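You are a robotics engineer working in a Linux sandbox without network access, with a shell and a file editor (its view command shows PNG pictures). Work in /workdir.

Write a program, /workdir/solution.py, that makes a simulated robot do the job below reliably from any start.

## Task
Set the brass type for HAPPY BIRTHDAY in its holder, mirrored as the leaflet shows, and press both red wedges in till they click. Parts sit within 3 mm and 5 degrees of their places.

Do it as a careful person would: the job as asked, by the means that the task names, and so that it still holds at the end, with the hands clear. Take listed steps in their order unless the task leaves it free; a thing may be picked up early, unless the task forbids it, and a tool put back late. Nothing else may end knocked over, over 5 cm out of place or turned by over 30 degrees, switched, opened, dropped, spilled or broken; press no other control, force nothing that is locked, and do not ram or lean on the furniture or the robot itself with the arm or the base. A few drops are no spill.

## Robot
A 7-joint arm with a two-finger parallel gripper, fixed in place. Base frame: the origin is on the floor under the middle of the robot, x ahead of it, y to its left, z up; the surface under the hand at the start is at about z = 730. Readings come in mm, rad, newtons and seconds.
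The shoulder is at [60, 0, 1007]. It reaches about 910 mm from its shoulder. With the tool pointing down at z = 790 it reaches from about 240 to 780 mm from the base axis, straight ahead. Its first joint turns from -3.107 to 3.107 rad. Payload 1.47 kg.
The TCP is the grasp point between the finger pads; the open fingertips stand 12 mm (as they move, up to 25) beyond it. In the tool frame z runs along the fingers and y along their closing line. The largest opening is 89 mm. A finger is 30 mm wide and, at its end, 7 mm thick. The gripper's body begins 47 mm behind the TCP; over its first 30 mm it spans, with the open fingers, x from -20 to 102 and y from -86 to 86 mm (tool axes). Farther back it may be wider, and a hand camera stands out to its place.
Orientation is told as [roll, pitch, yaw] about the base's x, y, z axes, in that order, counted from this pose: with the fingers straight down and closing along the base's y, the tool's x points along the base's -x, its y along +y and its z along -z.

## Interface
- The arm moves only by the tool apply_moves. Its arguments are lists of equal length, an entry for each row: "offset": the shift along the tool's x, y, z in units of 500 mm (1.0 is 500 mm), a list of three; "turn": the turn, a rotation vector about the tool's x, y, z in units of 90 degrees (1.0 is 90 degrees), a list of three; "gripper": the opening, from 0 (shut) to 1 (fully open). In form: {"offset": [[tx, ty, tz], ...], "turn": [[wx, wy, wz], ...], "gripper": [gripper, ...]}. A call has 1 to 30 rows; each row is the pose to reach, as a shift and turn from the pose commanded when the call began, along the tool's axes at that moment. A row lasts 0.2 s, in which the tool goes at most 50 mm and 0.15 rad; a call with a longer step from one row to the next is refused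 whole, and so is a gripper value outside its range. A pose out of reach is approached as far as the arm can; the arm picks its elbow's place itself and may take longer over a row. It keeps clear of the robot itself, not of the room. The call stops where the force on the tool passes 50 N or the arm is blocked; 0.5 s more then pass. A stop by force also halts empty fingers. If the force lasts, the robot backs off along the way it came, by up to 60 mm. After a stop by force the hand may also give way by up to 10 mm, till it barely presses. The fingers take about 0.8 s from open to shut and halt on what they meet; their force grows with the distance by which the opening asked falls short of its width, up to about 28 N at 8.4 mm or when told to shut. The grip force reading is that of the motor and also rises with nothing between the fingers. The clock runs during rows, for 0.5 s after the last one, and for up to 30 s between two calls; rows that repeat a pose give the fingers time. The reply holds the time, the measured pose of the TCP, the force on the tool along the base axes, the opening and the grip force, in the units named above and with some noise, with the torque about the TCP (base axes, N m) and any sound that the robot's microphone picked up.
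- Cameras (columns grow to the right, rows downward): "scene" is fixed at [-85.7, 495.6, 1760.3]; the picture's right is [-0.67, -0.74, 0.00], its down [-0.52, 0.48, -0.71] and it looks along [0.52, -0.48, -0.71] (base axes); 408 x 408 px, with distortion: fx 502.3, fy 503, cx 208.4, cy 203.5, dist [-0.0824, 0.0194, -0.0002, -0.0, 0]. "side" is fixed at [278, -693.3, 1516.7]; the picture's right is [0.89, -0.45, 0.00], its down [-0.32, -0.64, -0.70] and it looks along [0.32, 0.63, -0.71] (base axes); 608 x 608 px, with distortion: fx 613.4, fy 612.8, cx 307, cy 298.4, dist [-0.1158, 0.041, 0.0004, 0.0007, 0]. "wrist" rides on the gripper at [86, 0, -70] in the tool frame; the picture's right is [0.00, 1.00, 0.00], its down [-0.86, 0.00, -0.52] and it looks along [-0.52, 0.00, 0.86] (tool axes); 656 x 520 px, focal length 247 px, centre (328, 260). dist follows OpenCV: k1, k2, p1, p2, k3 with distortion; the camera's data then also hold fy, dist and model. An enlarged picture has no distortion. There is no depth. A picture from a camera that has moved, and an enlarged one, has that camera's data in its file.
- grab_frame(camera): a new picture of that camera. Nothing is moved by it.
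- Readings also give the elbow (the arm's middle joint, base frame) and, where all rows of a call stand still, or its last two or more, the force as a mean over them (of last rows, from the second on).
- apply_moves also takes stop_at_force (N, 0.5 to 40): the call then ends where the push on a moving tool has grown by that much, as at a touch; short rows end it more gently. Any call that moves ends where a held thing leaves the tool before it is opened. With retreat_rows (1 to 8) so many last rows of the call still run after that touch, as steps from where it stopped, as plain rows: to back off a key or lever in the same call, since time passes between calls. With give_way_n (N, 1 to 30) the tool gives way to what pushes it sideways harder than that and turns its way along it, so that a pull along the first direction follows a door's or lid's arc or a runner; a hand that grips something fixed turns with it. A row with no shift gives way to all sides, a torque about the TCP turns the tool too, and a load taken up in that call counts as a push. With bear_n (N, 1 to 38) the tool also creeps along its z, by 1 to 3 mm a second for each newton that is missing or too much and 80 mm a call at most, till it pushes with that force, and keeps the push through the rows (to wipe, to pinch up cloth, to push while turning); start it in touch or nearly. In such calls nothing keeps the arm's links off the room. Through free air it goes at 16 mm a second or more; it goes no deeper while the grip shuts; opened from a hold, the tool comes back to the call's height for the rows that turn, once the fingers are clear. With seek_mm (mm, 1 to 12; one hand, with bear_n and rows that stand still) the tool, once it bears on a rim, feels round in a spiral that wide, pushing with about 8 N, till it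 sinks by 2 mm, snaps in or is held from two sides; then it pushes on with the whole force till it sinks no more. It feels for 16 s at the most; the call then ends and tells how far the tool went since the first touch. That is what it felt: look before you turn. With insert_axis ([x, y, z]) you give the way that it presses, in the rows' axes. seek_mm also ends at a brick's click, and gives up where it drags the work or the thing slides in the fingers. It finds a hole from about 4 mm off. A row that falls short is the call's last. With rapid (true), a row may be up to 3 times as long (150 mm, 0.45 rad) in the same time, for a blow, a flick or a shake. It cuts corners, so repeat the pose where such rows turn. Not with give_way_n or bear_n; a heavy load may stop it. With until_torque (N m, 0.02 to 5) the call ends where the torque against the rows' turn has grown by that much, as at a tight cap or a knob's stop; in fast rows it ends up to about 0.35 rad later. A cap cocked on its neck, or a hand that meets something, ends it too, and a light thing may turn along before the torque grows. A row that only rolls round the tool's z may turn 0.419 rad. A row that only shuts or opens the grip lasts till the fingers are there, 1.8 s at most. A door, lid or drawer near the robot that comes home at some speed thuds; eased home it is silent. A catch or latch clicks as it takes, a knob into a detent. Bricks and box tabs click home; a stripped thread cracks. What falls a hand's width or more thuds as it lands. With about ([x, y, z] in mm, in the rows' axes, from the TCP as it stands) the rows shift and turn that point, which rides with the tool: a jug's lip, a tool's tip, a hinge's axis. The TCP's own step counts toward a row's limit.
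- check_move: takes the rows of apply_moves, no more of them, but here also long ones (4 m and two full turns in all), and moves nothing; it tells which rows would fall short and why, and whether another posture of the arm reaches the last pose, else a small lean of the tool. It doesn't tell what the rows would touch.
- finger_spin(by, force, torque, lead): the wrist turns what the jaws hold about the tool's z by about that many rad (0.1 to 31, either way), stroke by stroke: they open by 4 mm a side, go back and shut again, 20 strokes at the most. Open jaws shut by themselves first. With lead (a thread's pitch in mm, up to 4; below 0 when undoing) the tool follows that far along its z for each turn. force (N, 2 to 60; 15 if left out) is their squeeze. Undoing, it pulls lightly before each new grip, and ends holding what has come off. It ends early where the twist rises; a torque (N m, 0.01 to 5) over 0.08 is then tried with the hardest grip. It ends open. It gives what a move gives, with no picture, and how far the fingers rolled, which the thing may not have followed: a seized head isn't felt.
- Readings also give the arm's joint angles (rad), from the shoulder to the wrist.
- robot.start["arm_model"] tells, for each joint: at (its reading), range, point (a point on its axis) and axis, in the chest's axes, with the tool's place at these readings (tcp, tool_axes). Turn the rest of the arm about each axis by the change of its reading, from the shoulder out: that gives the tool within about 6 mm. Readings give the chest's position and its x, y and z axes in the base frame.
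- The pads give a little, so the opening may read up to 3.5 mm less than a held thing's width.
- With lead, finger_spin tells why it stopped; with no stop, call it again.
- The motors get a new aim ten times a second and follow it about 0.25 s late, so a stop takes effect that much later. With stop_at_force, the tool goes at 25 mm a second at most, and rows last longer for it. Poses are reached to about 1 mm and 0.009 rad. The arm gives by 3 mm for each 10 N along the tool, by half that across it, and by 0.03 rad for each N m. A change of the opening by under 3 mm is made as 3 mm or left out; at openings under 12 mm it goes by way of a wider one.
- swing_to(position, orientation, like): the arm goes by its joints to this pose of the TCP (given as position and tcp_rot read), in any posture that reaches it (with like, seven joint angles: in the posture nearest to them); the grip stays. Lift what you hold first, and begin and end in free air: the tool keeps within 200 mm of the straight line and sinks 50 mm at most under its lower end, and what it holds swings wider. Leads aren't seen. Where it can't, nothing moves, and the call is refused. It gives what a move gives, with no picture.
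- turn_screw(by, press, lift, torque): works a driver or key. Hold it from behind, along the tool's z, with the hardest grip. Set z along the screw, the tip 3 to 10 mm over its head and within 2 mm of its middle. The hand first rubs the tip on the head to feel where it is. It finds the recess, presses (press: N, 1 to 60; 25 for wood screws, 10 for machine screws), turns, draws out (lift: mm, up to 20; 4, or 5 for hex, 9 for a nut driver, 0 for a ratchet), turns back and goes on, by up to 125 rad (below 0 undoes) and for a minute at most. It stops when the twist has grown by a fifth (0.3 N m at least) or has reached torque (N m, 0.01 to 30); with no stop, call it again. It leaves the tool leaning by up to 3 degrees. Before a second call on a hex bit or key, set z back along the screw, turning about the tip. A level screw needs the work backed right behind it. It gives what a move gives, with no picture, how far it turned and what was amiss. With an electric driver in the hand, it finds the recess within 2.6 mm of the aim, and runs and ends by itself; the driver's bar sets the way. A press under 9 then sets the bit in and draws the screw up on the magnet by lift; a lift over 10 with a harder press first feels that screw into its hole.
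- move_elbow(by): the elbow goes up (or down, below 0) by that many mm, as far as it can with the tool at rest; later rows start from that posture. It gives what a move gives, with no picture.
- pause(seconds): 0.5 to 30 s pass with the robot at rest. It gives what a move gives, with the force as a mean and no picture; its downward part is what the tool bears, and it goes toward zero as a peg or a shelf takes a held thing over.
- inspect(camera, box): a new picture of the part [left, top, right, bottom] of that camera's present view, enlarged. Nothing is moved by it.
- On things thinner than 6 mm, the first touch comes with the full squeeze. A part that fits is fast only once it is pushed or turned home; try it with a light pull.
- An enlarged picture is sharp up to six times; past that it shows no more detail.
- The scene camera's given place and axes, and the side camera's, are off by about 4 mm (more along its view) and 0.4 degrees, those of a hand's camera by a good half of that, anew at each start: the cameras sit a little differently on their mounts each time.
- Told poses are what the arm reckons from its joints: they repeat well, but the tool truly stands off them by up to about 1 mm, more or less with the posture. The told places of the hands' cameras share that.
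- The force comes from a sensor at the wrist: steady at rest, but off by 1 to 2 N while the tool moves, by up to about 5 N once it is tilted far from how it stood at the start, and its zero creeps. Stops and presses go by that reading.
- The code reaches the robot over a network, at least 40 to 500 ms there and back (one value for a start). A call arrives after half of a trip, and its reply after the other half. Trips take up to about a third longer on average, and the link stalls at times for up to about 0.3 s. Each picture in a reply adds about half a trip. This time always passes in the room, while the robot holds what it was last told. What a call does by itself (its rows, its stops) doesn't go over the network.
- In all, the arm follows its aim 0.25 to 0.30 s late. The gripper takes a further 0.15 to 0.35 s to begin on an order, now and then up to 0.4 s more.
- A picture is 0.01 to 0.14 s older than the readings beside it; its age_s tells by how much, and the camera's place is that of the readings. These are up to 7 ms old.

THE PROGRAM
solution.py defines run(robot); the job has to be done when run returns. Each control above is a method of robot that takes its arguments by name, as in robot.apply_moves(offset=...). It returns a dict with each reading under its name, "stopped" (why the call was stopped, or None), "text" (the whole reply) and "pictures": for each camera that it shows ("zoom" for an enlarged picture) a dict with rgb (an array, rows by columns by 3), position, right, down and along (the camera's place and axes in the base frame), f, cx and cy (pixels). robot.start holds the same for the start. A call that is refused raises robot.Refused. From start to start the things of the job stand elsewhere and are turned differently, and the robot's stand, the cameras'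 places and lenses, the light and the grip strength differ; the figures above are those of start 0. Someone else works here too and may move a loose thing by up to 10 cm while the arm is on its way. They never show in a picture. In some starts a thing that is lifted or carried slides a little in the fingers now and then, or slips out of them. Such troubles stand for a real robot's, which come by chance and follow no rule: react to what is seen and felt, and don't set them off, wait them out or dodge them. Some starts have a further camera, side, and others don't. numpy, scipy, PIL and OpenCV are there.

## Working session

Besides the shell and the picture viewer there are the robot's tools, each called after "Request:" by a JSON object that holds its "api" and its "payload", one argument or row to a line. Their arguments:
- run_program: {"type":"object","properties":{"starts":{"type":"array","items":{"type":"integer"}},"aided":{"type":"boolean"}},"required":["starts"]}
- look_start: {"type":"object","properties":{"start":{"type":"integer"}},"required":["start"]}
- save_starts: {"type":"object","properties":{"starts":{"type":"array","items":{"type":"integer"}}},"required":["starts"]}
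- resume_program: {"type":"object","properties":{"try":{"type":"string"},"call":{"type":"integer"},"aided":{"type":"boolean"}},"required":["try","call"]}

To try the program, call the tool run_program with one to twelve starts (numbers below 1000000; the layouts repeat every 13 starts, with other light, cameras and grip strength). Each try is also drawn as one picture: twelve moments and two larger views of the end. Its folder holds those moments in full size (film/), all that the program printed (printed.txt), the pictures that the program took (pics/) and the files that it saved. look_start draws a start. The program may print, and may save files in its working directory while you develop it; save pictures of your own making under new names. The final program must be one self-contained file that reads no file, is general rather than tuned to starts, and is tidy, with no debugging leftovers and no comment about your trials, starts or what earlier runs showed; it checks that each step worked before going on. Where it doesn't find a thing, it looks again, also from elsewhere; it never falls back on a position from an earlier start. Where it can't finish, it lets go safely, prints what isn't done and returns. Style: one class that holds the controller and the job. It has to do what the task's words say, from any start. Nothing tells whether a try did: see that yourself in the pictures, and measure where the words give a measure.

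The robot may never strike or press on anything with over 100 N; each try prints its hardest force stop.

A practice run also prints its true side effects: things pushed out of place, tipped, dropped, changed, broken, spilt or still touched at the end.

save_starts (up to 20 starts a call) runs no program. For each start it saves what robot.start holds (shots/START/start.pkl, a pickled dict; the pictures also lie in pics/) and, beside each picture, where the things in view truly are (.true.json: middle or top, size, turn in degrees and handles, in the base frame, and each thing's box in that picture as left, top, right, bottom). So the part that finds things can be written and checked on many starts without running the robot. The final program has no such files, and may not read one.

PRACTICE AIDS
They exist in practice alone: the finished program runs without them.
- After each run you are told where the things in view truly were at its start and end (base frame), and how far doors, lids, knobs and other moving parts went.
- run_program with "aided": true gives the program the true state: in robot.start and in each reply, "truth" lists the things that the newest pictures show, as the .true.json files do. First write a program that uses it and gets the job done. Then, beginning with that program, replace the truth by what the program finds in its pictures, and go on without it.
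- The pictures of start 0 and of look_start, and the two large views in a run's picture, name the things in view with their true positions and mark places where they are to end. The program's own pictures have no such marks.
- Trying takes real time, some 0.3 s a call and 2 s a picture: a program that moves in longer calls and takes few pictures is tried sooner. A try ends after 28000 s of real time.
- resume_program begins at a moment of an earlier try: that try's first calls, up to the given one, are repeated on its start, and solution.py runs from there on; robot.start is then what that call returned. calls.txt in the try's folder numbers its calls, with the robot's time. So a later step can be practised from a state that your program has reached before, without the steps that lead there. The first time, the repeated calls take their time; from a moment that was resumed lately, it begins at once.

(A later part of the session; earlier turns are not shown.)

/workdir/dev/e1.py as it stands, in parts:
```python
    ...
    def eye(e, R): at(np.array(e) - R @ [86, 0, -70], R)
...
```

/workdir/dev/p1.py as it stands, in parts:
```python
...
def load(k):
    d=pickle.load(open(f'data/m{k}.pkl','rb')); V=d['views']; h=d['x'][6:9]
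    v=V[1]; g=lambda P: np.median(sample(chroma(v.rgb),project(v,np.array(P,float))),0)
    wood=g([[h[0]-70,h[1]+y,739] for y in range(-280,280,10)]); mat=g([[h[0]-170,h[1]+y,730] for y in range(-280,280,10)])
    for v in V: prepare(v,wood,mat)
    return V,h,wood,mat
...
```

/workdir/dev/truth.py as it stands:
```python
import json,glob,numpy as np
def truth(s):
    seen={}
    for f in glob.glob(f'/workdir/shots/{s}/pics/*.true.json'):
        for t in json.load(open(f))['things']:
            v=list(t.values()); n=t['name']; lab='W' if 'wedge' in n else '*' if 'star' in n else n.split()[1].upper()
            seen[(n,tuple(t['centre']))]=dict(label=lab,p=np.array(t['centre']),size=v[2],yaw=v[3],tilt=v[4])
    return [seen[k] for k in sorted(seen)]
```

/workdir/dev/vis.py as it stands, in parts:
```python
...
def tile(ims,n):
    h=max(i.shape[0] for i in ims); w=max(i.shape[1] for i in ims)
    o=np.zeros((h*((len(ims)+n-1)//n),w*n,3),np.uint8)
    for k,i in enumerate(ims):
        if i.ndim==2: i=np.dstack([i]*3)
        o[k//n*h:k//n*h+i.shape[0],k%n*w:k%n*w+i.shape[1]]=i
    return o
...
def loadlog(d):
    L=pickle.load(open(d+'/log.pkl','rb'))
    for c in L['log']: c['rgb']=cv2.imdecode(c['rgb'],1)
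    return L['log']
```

View /tmp/o.png

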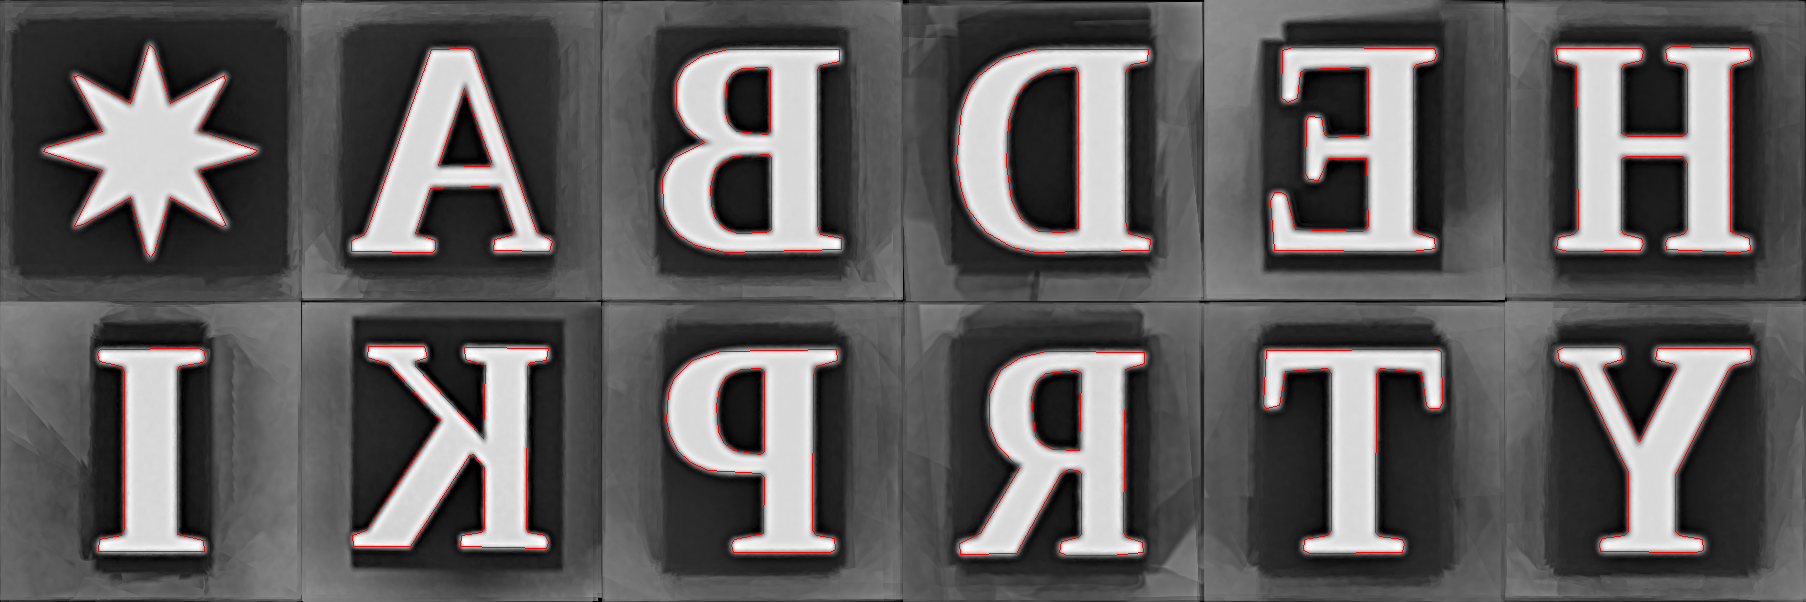

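```bash
cd /workdir; mkdir -p src; cat > dev/gly3.py <<'E'
import pickle, numpy as np, textwrap
out=pickle.load(open('/tmp/poly.pkl','rb'))
W=dict(A=21.5,B=19.5,D=20.7,E=17.9,H=20.9,I=12.0,K=21.5,P=18.3,R=19.9,T=19.0,Y=20.4)
import cv2
for l,(P,s) in out.items():
    if l=='*': continue
    al=np.concatenate(P); c=(al.min(0)+al.max(0))/2; R=[]
    for p in P:
        p=p-c
        p=cv2.approxPolyDP(p.astype(np.float32),.2,True)[:,0].astype(float)
        for ax in(0,1):
            for i in range(len(p)):
                j=(i+1)%len(p); d=abs(p[i]-p[j])
                if d[ax]<.33 and d[1-ax]>5*d[ax]: p[i,ax]=p[j,ax]=(p[i,ax]+p[j,ax])/2
        p[:,1]=np.where(abs(p[:,1])>9.95,np.sign(p[:,1])*10.2,p[:,1])
        R.append(p)
    area=lambda p:(p[:,0]*np.roll(p[:,1],-1)-p[:,1]*np.roll(p[:,0],-1)).sum()
    R.sort(key=lambda p:-abs(area(p))); R=[p if (area(p)>0)==(i==0) else p[::-1] for i,p in enumerate(R)]
    s=' | '.join(' '.join(f'{round(x*10)},{round(y*10)}' for x,y in p) for p in R)
    L=textwrap.wrap(s,100,drop_whitespace=False,break_on_hyphens=False)
    print(f'    "{l}": ({W[l]}, '+('\n'+' '*16).join(f'"{x}"' for x in L)+'),')
E
python dev/gly3.py
python - <<'E'
import pickle,numpy as np
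P,s=pickle.load(open('/tmp/poly.pkl','rb'))['*']
print(np.sort(np.linalg.norm(P[0],axis=1)).round(2))
E
cat > /tmp/a.py <<'E'
import sys; sys.path.insert(0,'dev')
from shape import *
ims=[]
for k in (11,2,12):
    L=loadlog(f'data/{k}'); ims.append([c for c in L if c['tag']=='over'][0]['rgb'])
    if k==11:
        for i,c in enumerate(L):
            if c['tag']=='survey0':
                print([ (np.median(t['rgb'].reshape(-1,3),0)/np.median(c['rgb'][int(c['cy']-t['cy']*c['f']/t['f']):,int(c['cx']-t['cx']*c['f']/t['f']):][:179,:226].reshape(-1,3),0)).round(2).tolist() for t in L[i+1:i+4]])
ims.append([c for c in L if c['tag']=='survey0'][4]['rgb'])
wr('/tmp/o.png',tile(ims,2))
E
python /tmp/a.py
```

```text
    "A": (21.5, "-20,102 -84,-79 -89,-85 -100,-90 -100,-102 -19,-102 -16,-99 -16,-90 -36,-83 -21,-37 33,-37 49,-37 "
                "63,-80 60,-87 43,-87 43,-102 98,-102 101,-91 85,-81 22,102 17,102 | 13,62 40,-10 38,-15 -13,-15"),
    "B": (19.5, "88,102 -24,102 -49,96 -68,83 -76,67 -76,42 -66,24 -48,8 -78,-7 -89,-28 -89,-58 -83,-73 -73,-84 "
                "-57,-94 -27,-102 89,-102 89,-88 68,-84 65,-74 65,81 68,86 88,89 | 16,-5 19,-7 19,-79 14,-82 -15,-82 "
                "-28,-78 -37,-68 -41,-55 -41,-36 -37,-18 -20,-5 | 15,82 18,80 18,19 15,17 -15,17 -24,28 -27,37 -27,68"
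                " -20,77 -11,82"),
    "D": (20.7, "94,102 -17,102 -51,92 -74,75 -83,63 -92,40 -97,-10 -92,-40 -86,-58 -67,-82 -41,-97 -17,-102 96,-102 "
                "96,-89 74,-83 73,-69 73,78 78,88 94,88 | 22,82 25,78 25,-78 11,-81 -15,-81 -32,-69 -42,-49 -46,-14 "
                "-46,30 -36,57 -23,72 -6,82"),
    "E": (17.9, "81,102 -61,102 -72,99 -72,52 -67,48 -54,51 -54,77 -49,82 11,82 15,80 15,13 -25,13 -29,16 -32,33 "
                "-45,33 -48,28 -48,-23 -45,-30 -35,-30 -25,-8 14,-8 14,-77 9,-81 -58,-81 -67,-46 -72,-43 -79,-43 "
                "-83,-52 -79,-102 58,-102 81,-102 81,-88 63,-84 60,-80 60,81 63,85 81,89 83,94"),
    "H": (20.9, "-97,102 -97,89 -76,83 -76,-80 -80,-85 -95,-88 -97,-99 -87,-102 -13,-102 -10,-95 -12,-89 -29,-84 "
                "-32,-81 -32,-10 -28,-7 28,-7 33,-14 33,-80 29,-85 14,-88 12,-93 12,-102 84,-102 96,-102 96,-89 "
                "77,-82 77,79 79,84 97,90 97,102 18,102 13,102 13,88 30,85 33,80 33,18 28,13 -27,13 -32,16 -32,81 "
                "-30,85 -12,89 -11,98 -13,102"),
    "I": (12.0, "-51,102 -54,97 -52,89 -30,84 -27,79 -27,-78 -30,-86 -52,-89 -52,-102 52,-102 52,-90 26,-84 26,80 "
                "28,84 51,88 54,91 54,99 48,102"),
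    "K": (21.5, "-83,102 -83,90 -61,83 -10,27 -84,-84 -97,-88 -97,-99 -41,-99 19,-8 23,-8 34,-20 34,-81 31,-86 11,-86"
                " 11,-102 96,-102 98,-95 94,-87 78,-87 76,-82 76,81 80,86 97,86 97,99 14,99 14,88 34,82 34,9 -35,81 "
                "-35,86 -23,90 -26,102"),
    "P": (18.3, "85,102 -32,102 -60,90 -78,72 -85,58 -83,31 -83,14 -74,-1 -62,-11 -43,-21 8,-21 12,-26 12,-82 -18,-88"
                " -21,-94 -19,-102 78,-102 82,-99 82,-88 64,-84 61,-80 61,76 64,85 85,91 | -11,82 9,82 12,79 12,0 "
                "8,-3 -19,0 -28,8 -34,20 -34,45 -34,63 -26,75"),
    "R": (19.9, "92,102 -5,102 -32,96 -51,83 -62,59 -62,28 -55,8 -32,-15 -72,-80 -92,-90 -92,-102 -36,-102 8,-21 "
                "16,-16 25,-16 29,-20 29,-81 27,-84 9,-88 9,-99 15,-102 60,-102 91,-102 91,-89 75,-84 72,-79 72,84 "
                "92,90 | -6,81 25,81 28,80 28,4 0,4 -10,9 -17,17 -21,56 -16,72"),
    "T": (19.0, "-88,102 -88,47 -86,44 -73,44 -67,81 -26,81 -22,78 -22,-79 -25,-84 -49,-88 -49,-99 -43,-102 50,-102 "
                "52,-93 49,-88 27,-84 23,-81 23,78 27,83 69,79 73,46 77,43 86,43 89,48 89,99 84,102"),
    "Y": (20.4, "97,102 2,102 2,90 20,86 22,80 -15,9 -51,81 -49,86 -32,90 -32,102 -37,102 -90,102 -96,102 -96,89 "
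                "-76,82 -25,-22 -25,-81 -30,-87 -51,-87 -55,-94 -53,-102 43,-102 49,-102 49,-89 25,-85 21,-81 21,-24 "
                "74,80 80,85 97,90"),
[ 5.08  5.13  5.14  5.15  5.15  5.16  5.18  5.21 10.02 10.02 10.12 10.17
 10.2  10.22 10.33 10.4  10.44 10.59 10.59 10.66 10.66 10.68 10.69 10.69
 10.74]
[[1.17, 1.17, 1.21], [1.0, 1.0, 1.01], [1.25, 1.25, 1.25]]
[[1.04, 1.05, 1.06], [1.14, 1.14, 1.17], [0.97, 0.97, 0.98]]
[[1.31, 1.31, 1.32], [1.25, 1.26, 1.28], [1.14, 1.16, 1.18]]
[[1.26, 1.25, 1.25], [1.24, 1.28, 1.28], [1.11, 1.12, 1.15]]
[[1.23, 1.23, 1.24], [1.19, 1.2, 1.22], [1.28, 1.26, 1.28]]
[[1.11, 1.12, 1.13], [1.17, 1.16, 1.16], [1.16, 1.15, 1.16]]
```

View /tmp/o.png

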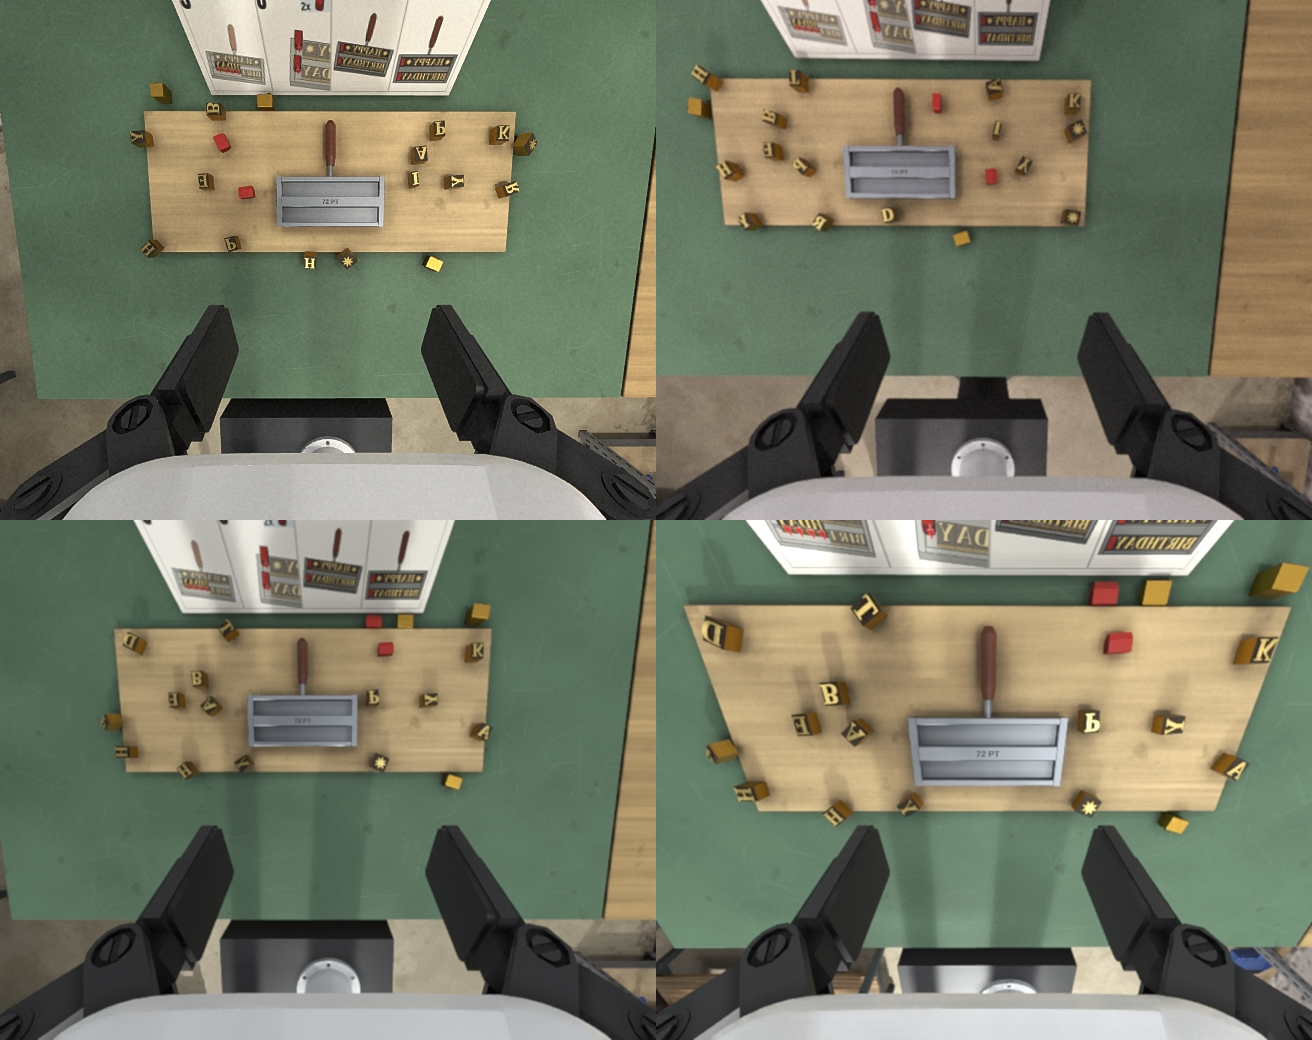

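```bash
cd /workdir; cat > src/a_head.py <<'E'
"""Sets the brass type for HAPPY BIRTHDAY in its holder and locks both rows with the red wedges.

Lengths are in mm and poses are 4x4 matrices in the base frame. In a part's own frame x runs along
its row, y points to the head of its letter and z to its face. The holder's frame has the same axes
as the parts that are set in it, and lies in the middle of its rim.
"""
import itertools
from types import SimpleNamespace as Record

import cv2
import numpy as np
from scipy.spatial.transform import Rotation

ROWS = ("*HAPPY*", "BIRTHDAY")
WEDGE = "wedge"

# Body width and mirrored outline (in 0.1 mm, counters after the bars) of each kind of type.
GLYPHS = {
    "*": (27.2, "113,0 47,19 80,80 19,47 0,113 -19,47 -80,80 -47,19 -113,0 -47,-19 -80,-80 -19,-47 "
                "0,-113 19,-47 80,-80 47,-19"),
    "A": (21.5, "-20,102 -85,-83 -100,-89 -100,-102 -17,-102 -17,-89 -37,-84 -21,-37 49,-37 64,-84 "
                "43,-88 43,-102 100,-102 100,-89 86,-83 22,102 | 13,65 41,-15 -14,-15"),
    "B": (19.5, "89,102 -24,102 -49,96 -68,83 -76,67 -76,42 -66,24 -46,8 -78,-7 -89,-28 -89,-58 "
                "-73,-85 -57,-94 -27,-102 89,-102 89,-88 65,-83 65,84 89,89 | 19,-5 19,-82 -15,-82 "
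                "-37,-69 -41,-45 -37,-18 -20,-5 | 18,82 18,17 -15,17 -27,34 -27,67 -11,82"),
    "D": (20.7, "96,102 -17,102 -51,92 -74,75 -92,40 -97,-2 -92,-40 -67,-82 -41,-97 -17,-102 96,-102 "
                "96,-89 73,-83 73,84 96,89 | 25,82 25,-81 -13,-81 -32,-69 -42,-49 -46,-14 -46,30 "
                "-36,57 -23,72 -6,82"),
    "E": (17.9, "82,102 -72,102 -72,50 -55,50 -51,82 15,82 15,13 -28,13 -32,33 -48,33 -48,-29 -33,-29 "
                "-27,-8 15,-8 15,-81 -59,-81 -67,-44 -83,-44 -79,-102 82,-102 82,-88 60,-83 60,84 82,89"),
    "H": (20.9, "-97,102 -97,89 -76,84 -76,-84 -97,-89 -97,-102 -11,-102 -11,-89 -32,-84 -32,-7 32,-7 "
                "32,-84 11,-89 11,-102 97,-102 97,-89 76,-84 76,84 97,89 97,102 11,102 11,89 32,84 "
                "32,13 -32,13 -32,84 -11,89 -11,102"),
    "I": (12.0, "-53,102 -53,89 -27,84 -27,-84 -53,-89 -53,-102 53,-102 53,-89 27,-84 27,84 53,89 53,102"),
    "K": (21.5, "-83,102 -83,90 -61,83 -10,27 -84,-84 -98,-88 -98,-102 -41,-102 21,-7 34,-20 34,-84 "
                "11,-89 11,-102 98,-102 98,-89 76,-84 76,84 98,89 98,102 13,102 13,89 34,84 34,9 "
                "-37,85 -24,89 -24,102"),
    "P": (18.3, "85,102 -32,102 -60,91 -78,73 -85,50 -83,17 -64,-10 -43,-21 12,-22 12,-84 -20,-89 "
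                "-20,-102 83,-102 83,-89 61,-84 61,84 85,89 | 12,82 12,-3 -19,0 -34,20 -34,61 -26,75 "
                "-11,82"),
    "R": (19.9, "92,102 -5,102 -32,96 -51,83 -62,59 -62,28 -55,8 -32,-15 -73,-82 -92,-89 -92,-102 "
                "-36,-102 11,-16 29,-16 29,-84 9,-89 9,-102 92,-102 92,-89 72,-84 72,84 92,89 | -6,81 "
                "28,81 28,4 0,4 -17,17 -21,48 -16,72"),
    "T": (19.0, "-89,102 -89,44 -73,44 -68,81 -22,81 -22,-84 -50,-89 -50,-102 50,-102 50,-89 22,-84 "
                "22,81 68,81 73,44 89,44 89,102"),
    "Y": (20.4, "97,102 2,102 2,89 24,84 -15,8 -53,84 -32,89 -32,102 -97,102 -97,89 -77,83 -25,-22 "
                "-25,-84 -54,-89 -54,-102 49,-102 49,-89 21,-84 21,-24 76,83 97,89"),
}
TYPE_HALF_DEPTH, TYPE_HALF_HEIGHT, RELIEF = 12.5, 10.3, 2.6
WEDGE_LEVELS = ((-10, 3.85, 11.5), (-3.1, 6.85, 12.5), (9, 6.85, 12.5), (10, 5.85, 11.5))

TABLE_GUESS = 730.0
BOARD_HALF = np.array([127.0, 320.0, 4.5])
HOLDER_HALF = np.array([95.0, 43.2, 9.0])
LEAFLET_HALF = np.array([210.0, 150.0, 3.0])

UP = np.array([0.0, 0.0, 1.0])
DOWNWARD = np.diag([-1.0, 1.0, -1.0])
CORNERS = np.array(list(itertools.product((-1.0, 1.0), repeat=3)))
QUARTER_TURNS = Rotation.create_group("O").as_matrix().round()


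def unit(v):
    return v / np.maximum(np.linalg.norm(v, axis=-1, keepdims=True), 1e-9)


def ramp(x, zero, one):
    return np.clip((x - zero) / (one - zero), 0, 1)


def rot(vector):
    return Rotation.from_rotvec(vector).as_matrix()


def spin(axis, degrees):
    return rot(np.eye(3)[axis] * np.radians(degrees))


def rotvec(R):
    return Rotation.from_matrix(R).as_rotvec()


def pose(R=np.eye(3), p=(0, 0, 0)):
    T = np.eye(4)
    T[:3, :3], T[:3, 3] = R, p
    return T


def shifted(T, by):
    return pose(T[:3, :3], T[:3, 3] + by)


def inv(T):
    return pose(T[:3, :3].T, -T[:3, :3].T @ T[:3, 3])


def moved(T, points):
    return np.asarray(points, float) @ T[:3, :3].T + T[:3, 3]


def attitude(yaw, tilt=0.0):
    """Tool axes; at yaw 180 the camera is on the far side, and a positive tilt lifts that side."""
    return spin(2, yaw) @ spin(1, tilt) @ DOWNWARD


def solid(levels):
    """A convex body from its rectangular sections (z, half x, half y); its top is the last face."""
    points = np.array([(a * x, b * y, z) for z, x, y in levels for a, b in ((1, 1), (-1, 1), (-1, -1), (1, -1))])
    top = len(points) - 4
    sides = [(k + i, k + (i + 1) % 4, k + 4 + (i + 1) % 4, k + 4 + i) for k in range(0, top, 4) for i in range(4)]
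    faces = np.array([(3, 2, 1, 0)] + sides + [range(top, top + 4)])
    owner = {(face[i], face[(i + 1) % 4]): k for k, face in enumerate(faces) for i in range(4)}
    edges = np.array([edge for edge in owner if edge[0] < edge[1]])
    left, right = np.array([(owner[a, b], owner[b, a]) for a, b in edges]).T
    normals = unit(np.cross(points[faces[:, 2]] - points[faces[:, 0]], points[faces[:, 3]] - points[faces[:, 1]]))
    return Record(points=points, faces=faces, edges=edges, left=left, right=right, normals=normals)


def new_part(label, T, half=None):
    """A wedge, a piece of type, or (label None) a piece of type that has not been read yet."""
    if label == WEDGE:
        body = solid(WEDGE_LEVELS)
    else:
        x, y, z = half if label is None else (GLYPHS[label][0] / 2, TYPE_HALF_DEPTH, TYPE_HALF_HEIGHT)
        body = solid([(-z, x - 1, y - 1), (1 - z, x, y), (z, x, y)])
    return Record(label=label, pose=T, body=body, half=body.points.max(0), score=0.0,
                  paint="red" if label == WEDGE else "brass")


def outlines(label):
    return [np.array([p.split(",") for p in ring.split()], float) / 10 for ring in GLYPHS[label][1].split("|")]


def pieces(segments, length):
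    """Cuts line segments into pieces of about the given length."""
    cuts = [np.linspace(a, b, max(1, round(np.linalg.norm(np.subtract(b, a)) / length)) + 1) for a, b in segments]
    return np.array([pair for cut in cuts for pair in zip(cut[:-1], cut[1:])]).reshape(-1, 2, 3)


def rim(half_x, half_y, z=0.0):
    ring = np.array([(half_x, half_y, z), (-half_x, half_y, z), (-half_x, -half_y, z), (half_x, -half_y, z)])
    return list(zip(ring, np.roll(ring, -1, 0)))


def project(view, points):
    local = (points - view.pose[:3, 3]) @ view.pose[:3, :3]
    return view.centre + view.f * local[..., :2] / np.maximum(local[..., 2:], 1)


def sample(image, pixels):
    grid = pixels.reshape(len(pixels), -1, 2).astype(np.float32)
    return cv2.remap(image, grid, None, cv2.INTER_LINEAR).reshape(pixels.shape[:-1] + image.shape[2:])


def paint_over(image, view, points, value):
    cv2.fillConvexPoly(image, cv2.convexHull(project(view, points).round().astype(np.int32)), value)


def chroma(rgb):
    """Log ratios of red and blue to green, which neither shade nor exposure change."""
    logs = np.log(cv2.GaussianBlur(rgb.astype(np.float32), (0, 0), 0.8) + 4)
    return logs[..., [0, 2]] - logs[..., 1:2]


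E
cat > src/d_fit.py <<'E'
    # ---------------------------------------------------------------- fitting models to pictures

    def classify(self, view):
        """Adds the maps that the fits work on; colours count relative to the board's wood."""
        redder, bluer = cv2.split(chroma(view.rgb) - self.wood)
        view.light = cv2.GaussianBlur(view.rgb.astype(np.float32).mean(2), (0, 0), 0.7)
        view.brass = ramp(-bluer, 0.14, 0.4)
        view.red = ramp(redder, 0.35, 0.6)
        view.grey = ramp(bluer - redder, 0.05, 0.4)
        view.warm = ramp(redder, -0.3, -0.05)
        return view

    def align(self, T, views, marks, reaches, freedom, axes=np.eye(3), drift=0.01):
        """Moves a model until its edges lie on the edges in the pictures.

        marks(T, view) lists (map, segments in the model's frame, sided); a sided edge has the
        higher values on its left. freedom holds the expected errors of shift and turn along the
        given axes and of stretch, drift that of each picture's own place. The result holds the
        pose, the stretch, each picture's drift in pixels and the share of the edges that match.
        """
        start, x = T, np.zeros(9 + 2 * len(views))
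        stiffness = 1 / np.r_[freedom, np.zeros(9 - len(freedom)), np.full(2 * len(views), drift)].clip(1e-5) ** 2
        scales = [view.f / ((T[:3, 3] - view.pose[:3, 3]) @ view.pose[:3, 2]) for view in views]
        match = 0.0
        for reach in reaches:
            rows = []
            for k, (view, scale) in enumerate(zip(views, scales)):
                for image, segments, sided in marks(T, view):
                    if not len(segments):
                        continue
                    local = segments * (1 + x[6:9])
                    ends = project(view, moved(T, local)) + x[9 + 2 * k:11 + 2 * k] * scale
                    normal, miss, weight, found = self.find_edges(view, image, ends, reach * scale, sided)
                    middle = moved(T, local.mean(1))
                    ray = moved(inv(view.pose), middle)
                    pull = np.c_[normal, -(normal * ray[:, :2]).sum(1) / ray[:, 2]] @ view.pose[:3, :3].T
                    pull *= view.f / scale / ray[:, 2:]
                    slide = np.zeros((len(pull), 2 * len(views)))
                    slide[:, 2 * k:2 * k + 2] = normal
                    rows.append(np.c_[pull @ axes, np.cross(middle - T[:3, 3], pull) @ axes,
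                                      pull @ T[:3, :3] * segments.mean(1), slide, miss / scale, weight / scale, found])
            if not rows:
                break
            table = np.concatenate(rows)
            J, (miss, weight, found) = table[:, :-3], table[:, -3:].T
            step = np.zeros_like(x)
            for tolerance in np.maximum(reach / np.arange(1, 7), 0.25):
                trust = 4 * weight * found / (1 + ((miss - J @ step) / tolerance) ** 2) ** 2
                step = np.linalg.solve(J.T @ (J * trust[:, None]) + np.diag(stiffness), J.T @ (trust * miss) - stiffness * x)
            x += step
            T = pose(rot(axes @ x[3:6]) @ start[:3, :3], start[:3, 3] + axes @ x[:3])
            match = (weight * found * np.exp(-((miss - J @ step) / 0.5) ** 2)).sum() / max(weight.sum(), 1e-6)
        return Record(pose=T, stretch=1 + x[6:9], drifts=x[9:].reshape(-1, 2) * np.c_[scales], match=match)

    @staticmethod
    def find_edges(view, image, ends, reach, sided):
        """For each line piece: its normal, the way to the best edge, its length and the edge's strength."""
        along = ends[:, 1] - ends[:, 0]
        normal = unit(along[:, ::-1] * [1, -1])
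        offsets = np.arange(-np.ceil(reach) - 2, np.ceil(reach) + 2.1, 0.5)
        spots = ends[:, :1] + along[:, None] * np.linspace(0.15, 0.85, 5)[:, None]
        profile = sample(image, spots[:, :, None] + normal[:, None, None] * offsets[:, None]).mean(1)
        rise = (profile[:, 4:] - profile[:, :-4]) / np.maximum(profile.mean(1, keepdims=True), 0.5)
        rise, offsets = rise if sided else np.abs(rise), offsets[2:-2]
        peak = np.argmax(rise * np.exp(-0.5 * (offsets / reach) ** 2), 1).clip(1, len(offsets) - 2)
        before, best, after = (rise[np.arange(len(rise)), peak + k] for k in (-1, 0, 1))
        miss = offsets[peak] + 0.25 * np.clip((before - after) / np.minimum(before - 2 * best + after, -1e-6), -2, 2)
        length = np.linalg.norm(along, axis=1) * (sample(view.clear, spots).min(1) > 0.99)
        return normal, miss, length, ramp(best, 0.03, 0.25)

    @staticmethod
    def part_marks(part, body=True):
        """The edges of a part that can show: its painted outline, its creases and its letter."""
        shape = part.body
        segments = shape.points[shape.edges]
        letter = np.zeros((0, 2, 3))
        if part.label in GLYPHS:
            rings = [np.c_[ring, np.full(len(ring), part.half[2] + RELIEF)] for ring in outlines(part.label)]
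            letter = pieces([pair for ring in rings for pair in zip(ring, np.roll(ring, -1, 0))], 5)

        def marks(T, view):
            facing = (unit(moved(inv(T), view.pose[:3, 3]) - shape.points[shape.faces[:, 0]]) * shape.normals).sum(1)
            found = [(view.light, letter, True)] if facing[-1] > 0.25 else []
            if body:
                if part.label != WEDGE:
                    facing[-1] = -1
                plain = 0 if part.label == WEDGE else 0.25
                left, right = facing[shape.left], facing[shape.right]
                border = np.r_[segments[(left > plain) & (right <= 0)], segments[(right > plain) & (left <= 0), ::-1]]
                long = np.linalg.norm(segments[:, 1] - segments[:, 0], axis=1) > 8
                found += [(getattr(view, part.paint), pieces(border, 7), True),
                          (view.light, pieces(segments[(np.minimum(left, right) > 0.3) & long], 7), False)]
            return found
        return marks

    def search(self, place, views, paint, flat):
        """Evolves poses near a place until a body best covers the pictures' unexplained paint."""
        part = new_part(WEDGE if paint == "red" else None, pose(), (10, TYPE_HALF_DEPTH, TYPE_HALF_HEIGHT))
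        shape, rng, count = part.body, self.rng, 900
        loops = np.eye(len(shape.faces))[shape.right] - np.eye(len(shape.faces))[shape.left]
        spots = np.linspace(0.125, 0.875, 4, dtype=np.float32)[:, None]
        crops = []
        for view in views:
            zoom = 2 * ((place - view.pose[:3, 3]) @ view.pose[:3, 2]) / view.f
            warp = np.c_[np.eye(2) * zoom, 100 - zoom * project(view, place)]
            evidence = cv2.GaussianBlur(cv2.warpAffine(view.evidence, warp, (200, 200)), (0, 0), 1)
            crops.append(Record(pose=view.pose, f=view.f * zoom, centre=warp @ np.r_[view.centre, 1],
                                sums=np.cumsum(evidence, 1) - evidence / 2))

        def rate(centre, R, width):
            points = (shape.points * np.c_[width, np.ones((len(R), 2))][:, None]) @ R.transpose(0, 2, 1)
            if flat:
                centre[:, 2] = self.level(centre) - points[..., 2].min(1)
            points += centre[:, None]
            covered = area = 0
            for crop in crops:
                pixels = project(crop, points).astype(np.float32)
                a, b = pixels[:, shape.edges[:, 0]], pixels[:, shape.edges[:, 1]]
                drop = (b - a)[..., 1] / 4
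                size = np.maximum(((a + b)[..., 0] / 2 * drop) @ loops, 0)
                sums = sample(crop.sums, a[:, :, None] + (b - a)[:, :, None] * spots).mean(2)
                covered, area = covered + (size > 0) * ((sums * drop) @ loops), area + size
            total = covered.sum(1)
            if paint == "brass":
                total -= 1.5 * covered[:, -1] + 0.5 * area[:, -1]
            sunk = np.maximum(self.level(points, 2) - points[..., 2] - 1, 0)
            return total / len(crops) - 3 * (sunk ** 2).sum(1)

        centre = place + rng.normal(size=(count, 3)) * [7, 7, 5]
        R = rot(UP * rng.uniform(0, 7, (count, 1))) @ rng.choice(QUARTER_TURNS, count) if flat else \
            Rotation.from_quat(rng.normal(size=(count, 4))).as_matrix()
        width = np.ones(count)
        scores = rate(centre, R, width)
        for parents, children, size in [(50, 16, 1)] * 2 + [(24, 24, 0.7)] * 3 + [(10, 40, 0.4)] * 4 + [(4, 70, 0.2)] * 5:
            chosen = np.repeat(np.argsort(-scores)[:parents], children)
            change = rng.normal(size=(len(chosen), 7)) * size * (rng.random((len(chosen), 7)) < 0.6)
            swapped = rng.random(len(chosen)) < 0.2
            change[::children], swapped[::children] = 0, False
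            centre = centre[chosen] + 3 * change[:, :3]
            R = rot(0.15 * change[:, 3:6] * (UP if flat else 1)) @ R[chosen]
            R[swapped] = R[swapped] @ rng.choice(QUARTER_TURNS, swapped.sum())
            width = np.clip(width[chosen] + 0.2 * change[:, 6] * (paint == "brass"), 0.58, 1.38)
            scores = rate(centre, R, width)
            best = scores.reshape(parents, children).argmax(1) + np.arange(parents) * children
            centre, R, width, scores = centre[best], R[best], width[best], scores[best]
        best = scores.argmax()
        part = new_part(part.label, pose(R[best], centre[best]), part.half * [width[best], 1, 1])
        part.cover = scores[best]
        return part

    @staticmethod
    def face_picture(view, T, height, half, image=None):
        """The plane at a height of the model's frame, drawn at two pixels a mm."""
        x, y = np.meshgrid(np.arange(-half, half + 0.1, 0.5), np.arange(-half, half + 0.1, 0.5))
        return sample(view.light if image is None else image, project(view, moved(T, np.dstack([x, y, x * 0 + height]))))

    @staticmethod
    def stencil(label):
        image = np.zeros((47 * 8, 47 * 8), np.uint8)
        cv2.fillPoly(image, [(ring * 16 + 187.5).round().astype(np.int32) for ring in outlines(label)], 255)
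        margin = max(0, 23 - int(GLYPHS[label][0]))
        image = cv2.resize(image.astype(np.float32), (47, 47), interpolation=cv2.INTER_AREA)
        return cv2.GaussianBlur(image, (0, 0), 0.6)[:, margin:47 - margin]

    @staticmethod
    def facing(view, T):
        return unit(view.pose[:3, 3] - T[:3, 3]) @ T[:3, 2]

    def readings(self, block, views):
        """The likeliest letters on any side of an unread block, as parts."""
        guesses = []
        for turn in QUARTER_TURNS:
            side = block.pose @ pose(turn)
            height = np.abs(turn[:, 2]) @ block.half + RELIEF
            for view in sorted(views, key=lambda v: -self.facing(v, side))[:2]:
                if self.facing(view, side) < 0.35 or self.face_picture(view, side, height - RELIEF, 5, view.brass).mean() > 0.9:
                    continue
                for angle in (-10, 0, 10):
                    T = side @ pose(spin(2, angle))
                    picture = self.face_picture(view, T, height, 18)
                    for label, stencil in self.stencils.items():
                        _, score, _, corner = cv2.minMaxLoc(cv2.matchTemplate(picture, stencil, cv2.TM_CCOEFF_NORMED))
                        middle = (corner + (np.array(stencil.shape[::-1]) - 1) / 2) / 2 - 18
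                        guesses.append((score, label, T @ pose(p=(*middle, height - RELIEF - TYPE_HALF_HEIGHT))))
        best = {label: T for score, label, T in sorted(guesses, key=lambda guess: guess[0]) if score > 0.5}
        ranked = sorted(best, key=lambda label: -max(guess[0] for guess in guesses if guess[1] == label))
        return [new_part(label, best[label]) for label in ranked[:3]]

    def refine(self, part, views, reaches, freedom, axes=np.eye(3), body=True):
        """Fits a part's edges and scores the outcome from 0 to 1."""
        stretch = [0.1 * (part.label is None)] * 3 if len(views) > 1 else []
        fit = self.align(part.pose, views, self.part_marks(part, body), reaches, list(freedom) + stretch, axes,
                         0.4 if len(views) > 1 else 0.01)
        part = new_part(part.label, fit.pose, part.half * fit.stretch)
        part.score = fit.match
        if part.label in GLYPHS:
            likeness = []
            for view, drift in zip(views, fit.drifts):
                if self.facing(view, part.pose) > 0.35:
                    view = Record(pose=view.pose, f=view.f, centre=view.centre + drift, light=view.light)
                    picture = self.face_picture(view, part.pose, part.half[2] + RELIEF, 11.5)
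                    stencil = self.stencils[part.label]
                    margin = (47 - stencil.shape[1]) // 2
                    likeness.append(cv2.matchTemplate(picture[:, margin:47 - margin], stencil, cv2.TM_CCOEFF_NORMED).max())
            part.likeness = np.mean(sorted(likeness)[-2:]) if likeness else None
        return part

    def recognise(self, place, views, paint):
        """Finds the pose of the part near a place, and its letter if that shows."""
        views = [view for view in views if self.sees(view, place)]
        free = [3, 3, 3, 0.2, 0.2, 0.2]
        blocks = []
        for flat in (True, False):
            rough = self.search(place, views, paint, flat)
            block = self.refine(rough, views, (2, 1.2, 0.8), free)
            block.cover = rough.cover
            blocks.append(block)
        blocks.sort(key=lambda block: -block.score)
        if paint == "red":
            twins = [blocks[0].pose @ pose(spin(*turn)) for turn in ((0, 180), (0, 90), (0, -90))]
            blocks += [self.refine(new_part(WEDGE, T), views, (3, 2, 1.2, 0.8), free) for T in twins]
            return max(blocks, key=lambda block: block.score), blocks
        for block in blocks:
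            read = [self.refine(part, views, (2.5, 1.5, 1, 0.7, 0.7), free) for part in self.readings(block, views)]
            read = [part for part in read if (part.likeness or 0) > 0.75]
            if read:
                return max(read, key=lambda part: part.likeness + part.score), read
        return blocks[0], blocks

    def sees(self, view, point):
        return sample(view.clear, project(view, point + CORNERS * 5)[None]).mean() > 0.7

    def level(self, points, inset=0.0):
        """The height of the board or the mat under points."""
        local = np.abs((points - self.board[:3, 3]) @ self.board[:3, :2])
        return self.board[2, 3] + np.where((local < BOARD_HALF[:2] - inset).all(-1), 1, -1) * BOARD_HALF[2]

E
cat > dev/t1.py <<'E'
import sys,pickle,time; sys.path.insert(0,'dev')
from truth import truth
from vis import tile,wr
exec(open('src/a_head.py').read()+'class S:\n'+open('src/d_fit.py').read())
np.set_printoptions(precision=1,suppress=True,linewidth=160)
def setup(k):
    d=pickle.load(open(f'data/m{k}.pkl','rb')); V=d['views']; h=d['x'][6:9]; s=S(); s.rng=np.random.default_rng(0)
    s.wood=np.median(sample(chroma(V[1].rgb),project(V[1],np.array([[[h[0]-70,h[1]+y,739] for y in range(-280,280,10)]],float)))[0],0)
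    s.board=pose(p=(h[0]+35,h[1]+5,734.5)); s.stencils={l:s.stencil(l) for l in GLYPHS}
    for v in V: s.classify(v); v.clear=np.ones_like(v.light); v.clear[880:]=0
    return s,V,h
def detect(s,V,h):
    G=np.stack(np.meshgrid(np.arange(h[0]-200,h[0]+260,4.),np.arange(h[1]-420,h[1]+430,4.),[746.],indexing='ij'),-1)[:,:,0]
    U=[project(v,G) for v in V]; ok=[sample(v.clear,u) for v,u in zip(V,U)]; cnt=np.sum(ok,0)
    bad=((G[...,0]>h[0]+190)&(abs(G[...,1]-h[1]-5)<215))|(cnt<1.9)
    parts=[]
    for key in ('red','brass'):
        for v in V: v.evidence=(2*getattr(v,key)-1)*v.clear
        dead=bad.copy()
        for _ in range(30):
            M=sum(cv2.GaussianBlur(np.maximum(sample(v.evidence,u),0),(0,0),2)*o for v,u,o in zip(V,U,ok))/np.maximum(cnt,1)*~dead
            i=np.unravel_index(M.argmax(),M.shape)
            if M[i]<.1: break
            p,alt=s.recognise(G[i],V,key); p.alt=alt; p.n=sum(s.sees(v,G[i]) for v in V)
            dead|=np.linalg.norm(G-G[i],axis=-1)<8
            parts.append(p)
            for v in V: paint_over(v.evidence,v,moved(p.pose,CORNERS*(p.half+1.5)),0)
    return parts
if __name__=='__main__':
  for k in map(int,sys.argv[1:]):
    s,V,h=setup(k); t0=time.time(); P=detect(s,V,h); T=truth(k); print('==',k,len(P),round(time.time()-t0,1))
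    for p in P:
        c=moved(p.pose,[0,0,1.3*(p.label in GLYPHS)]); t=min(T,key=lambda t:np.linalg.norm(t['p']-c)); e=c-t['p']; R=p.pose[:3,:3]
        tl=np.degrees(np.arccos(R[2,2])); dy=(np.degrees(np.arctan2(R[1,0],R[0,0]))-t['yaw']+180)%360-180
        print(str(p.label)[:4].ljust(4),p.n,f'q{p.score:.2f} L{getattr(p,"likeness",0) or 0:.2f} tilt{tl:.0f}',p.half*2 if p.label is None else '',(t['label'],t['tilt'],e.round(1).tolist(),round(dy)) if np.linalg.norm(e)<15 else c,[(str(a.label)[0],round(float(a.score),2),round(float(getattr(a,'likeness',0) or 0),2)) for a in p.alt if a is not p])
E
python dev/t1.py 11 10
```

```text
== 11 27 11.8
wedg 5 q0.64 L0.00 tilt90  [604.  146.8 746.5] [('w', 0.64, 0.0), ('w', 0.49, 0.0), ('w', 0.2, 0.0), ('w', 0.22, 0.0)]
wedg 2 q0.72 L0.00 tilt92  ('W', 90, [1.5, 0.5, 0.8], -164) [('w', 0.72, 0.0), ('w', 0.52, 0.0), ('w', 0.26, 0.0), ('w', 0.19, 0.0)]
None 3 q0.68 L0.00 tilt180 [22.5 25.6 19.7] ('T', 90, [-1.3, 0.9, 2.3], 0) [('N', 0.64, 0.0)]
None 2 q0.87 L0.00 tilt90 [20.9 24.9 21.9] ('D', 90, [-0.7, -0.2, 1.2], -1) [('N', 0.86, 0.0)]
*    2 q0.77 L0.95 tilt29  ('*', 30, [0.0, -0.3, -1.2], 1) []
None 2 q0.96 L0.00 tilt91 [19.9 26.1 20.8] ('A', 90, [2.2, 0.3, -1.2], 60) [('N', 0.96, 0.0)]
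*    6 q0.64 L0.97 tilt21  ('*', 20, [1.1, 1.3, -1.0], -94) []
R    4 q0.89 L0.97 tilt1  ('R', 0, [0.6, 0.6, -1.3], 0) []
A    5 q0.86 L0.95 tilt1  ('A', 0, [0.6, 0.9, -0.7], 0) []
H    4 q0.89 L0.98 tilt1  ('H', 0, [1.3, 1.2, 0.5], 0) [('I', 0.58, 0.8)]
H    6 q0.89 L0.98 tilt24  ('H', 24, [1.2, 1.7, 0.1], 0) [('I', 0.57, 0.82)]
Y    2 q0.83 L0.94 tilt0  ('Y', 0, [1.4, 0.2, 1.3], 0) []
I    5 q0.86 L0.92 tilt0  ('I', 0, [0.7, 1.1, -0.8], 0) []
P    5 q0.91 L0.96 tilt0  ('P', 0, [1.0, 1.3, -0.0], 0) [('I', 0.51, 0.86)]
Y    4 q0.91 L0.95 tilt1  ('Y', 0, [0.8, 0.8, -1.0], 0) []
E    4 q0.90 L0.96 tilt0  [620.8 215.9 751.4] [('I', 0.71, 0.8)]
None 2 q0.20 L0.00 tilt94 [27.3 24.3 20.5] [ 717.2 -303.   751.7] [('N', 0.0, 0.0)]
None 2 q0.06 L0.00 tilt100 [28.  24.9 20.6] [ 718.6 -302.9  765.3] [('N', 0.06, 0.0)]
P    2 q0.94 L0.94 tilt1  ('P', 0, [1.0, 0.5, -1.3], 0) [('I', 0.79, 0.87)]
B    2 q0.92 L0.97 tilt1  ('B', 0, [1.1, 0.4, 0.2], 0) [('I', 0.65, 0.8)]
None 2 q0.19 L0.00 tilt146 [25.2 24.5 20.3] [ 683.7 -334.3  755.2] [('N', 0.14, 0.0)]
*    2 q0.58 L0.92 tilt31  ('*', 30, [-1.5, 5.1, 10.5], -179) []
None 2 q0.09 L0.00 tilt175 [24.  23.9 21.3] [ 715.3 -316.1  748.8] [('N', 0.09, 0.0)]
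None 3 q0.15 L0.00 tilt124 [26.4 27.  21.4] [ 695.4 -316.7  771.8] [('N', 0.12, 0.0)]
None 2 q0.08 L0.00 tilt83 [27.6 23.7 20. ] [ 723.4 -316.1  753.6] [('N', 0.05, 0.0)]
None 2 q0.08 L0.00 tilt175 [27.2 27.1 20.3] [ 726.5 -317.2  751.9] [('N', 0.02, 0.0)]
None 3 q0.18 L0.00 tilt96 [27.5 22.9 19.4] ('*', 30, [-5.0, 4.1, 4.6], 147) [('N', 0.15, 0.0)]
== 10 32 19.4
wedg 5 q0.68 L0.00 tilt90  [562.  -87.9 745.7] [('w', 0.68, 0.0), ('w', 0.46, 0.0), ('w', 0.23, 0.0), ('w', 0.17, 0.0)]
wedg 5 q0.61 L0.00 tilt90  ('W', 90, [-1.4, 0.4, -0.3], 105) [('w', 0.6, 0.0), ('w', 0.49, 0.0), ('w', 0.17, 0.0), ('w', 0.24, 0.0)]
None 4 q0.65 L0.00 tilt90 [21.1 25.1 20.7] ('H', 90, [-1.7, -1.3, -0.4], -108) [('N', 0.15, 0.0)]
None 4 q0.61 L0.00 tilt180 [21.4 26.5 20.3] ('D', 90, [-1.5, -0.7, -0.0], 0) [('N', 0.53, 0.0)]
None 2 q0.76 L0.00 tilt90 [21.  24.4 21.3] ('Y', 90, [-0.8, -0.1, -1.6], -90) [('N', 0.73, 0.0)]
A    4 q0.93 L0.97 tilt0  ('A', 0, [-0.8, 0.2, -0.5], 0) [('I', 0.34, 0.78)]
*    5 q0.66 L0.98 tilt0  ('*', 0, [-0.8, 0.0, -0.5], -90) []
None 3 q0.07 L0.00 tilt104 [27.1 25.  20.5] [713.9 -51.2 764.3] [('N', 0.0, 0.0)]
None 2 q0.03 L0.00 tilt91 [27.6 25.  20.5] [ 724.1 -219.4  751.4] [('N', 0.02, 0.0)]
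Y    4 q0.92 L0.95 tilt0  ('Y', 0, [-1.0, 0.3, -0.7], 0) []
E    4 q0.96 L0.97 tilt1  [618.7 315.3 750.1] [('I', 0.75, 0.85)]
H    4 q0.92 L0.98 tilt0  ('H', 0, [-1.4, 0.3, -0.8], 0) [('I', 0.53, 0.78)]
P    6 q0.87 L0.97 tilt0  ('P', 0, [-1.3, 0.2, -0.6], 0) [('I', 0.72, 0.89)]
None 6 q0.13 L0.00 tilt78 [14.5 25.  18.8] [654.3 -34.9 769.5] [('N', 0.01, 0.0)]
R    5 q0.87 L0.97 tilt0  ('R', 0, [-1.0, 0.1, -0.4], 0) []
None 3 q0.08 L0.00 tilt94 [27.7 25.1 19.4] [715.7 -59.9 751.7] [('N', 0.04, 0.0)]
None 3 q0.07 L0.00 tilt170 [28.4 26.6 20.8] [722.9 -59.1 750. ] [('N', 0.06, 0.0)]
None 2 q0.07 L0.00 tilt90 [27.3 25.1 20.6] [ 732.8 -219.3  752.4] [('N', 0.03, 0.0)]
None 2 q0.16 L0.00 tilt81 [27.8 25.2 20.3] [ 721.2 -218.7  752.3] [('N', 0.03, 0.0)]
None 6 q0.18 L0.00 tilt89 [27.9 25.  18.3] ('P', 0, [8.8, -5.0, -0.1], 123) [('N', 0.08, 0.0)]
None 3 q0.13 L0.00 tilt177 [20.4 22.7 21. ] [710.3 -63.3 750.9] [('N', 0.0, 0.0)]
None 3 q0.07 L0.00 tilt178 [28.8 25.4 20.5] [722.7 -61.9 748.6] [('N', 0.06, 0.0)]
None 2 q0.08 L0.00 tilt176 [28.5 24.9 20.7] [ 724.1 -218.9  748.9] [('N', 0.05, 0.0)]
None 2 q0.99 L0.00 tilt3 [16.1 24.3 20.7] [ 692.6 -125.8  767.6] [('N', 0.12, 0.0)]
None 3 q0.11 L0.00 tilt176 [26.6 26.4 21.6] [713.1 -58.8 749.1] [('N', 0.09, 0.0)]
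None 2 q0.06 L0.00 tilt130 [27.2 24.7 20.6] [ 721.2 -224.9  757.9] [('N', 0.02, 0.0)]
B    2 q0.95 L0.95 tilt1  ('B', 0, [-1.1, 0.5, -1.1], 0) [('I', 0.76, 0.85)]
None 3 q0.12 L0.00 tilt150 [21.5 24.1 20.3] [713.5 -60.8 757.1] [('N', 0.08, 0.0)]
None 2 q0.11 L0.00 tilt88 [21.5 24.7 20.7] [ 719.2 -212.9  752.1] [('N', 0.05, 0.0)]
None 2 q0.10 L0.00 tilt90 [26.  25.3 20.4] [ 722.9 -214.1  752.8] [('N', 0.07, 0.0)]
None 3 q0.10 L0.00 tilt169 [28.9 25.9 20.9] [709.3 -57.9 749.5] [('N', 0.06, 0.0)]
None 2 q0.08 L0.00 tilt92 [18.8 25.3 20.4] [ 724.2 -220.6  749.4] [('N', 0.05, 0.0)]
```

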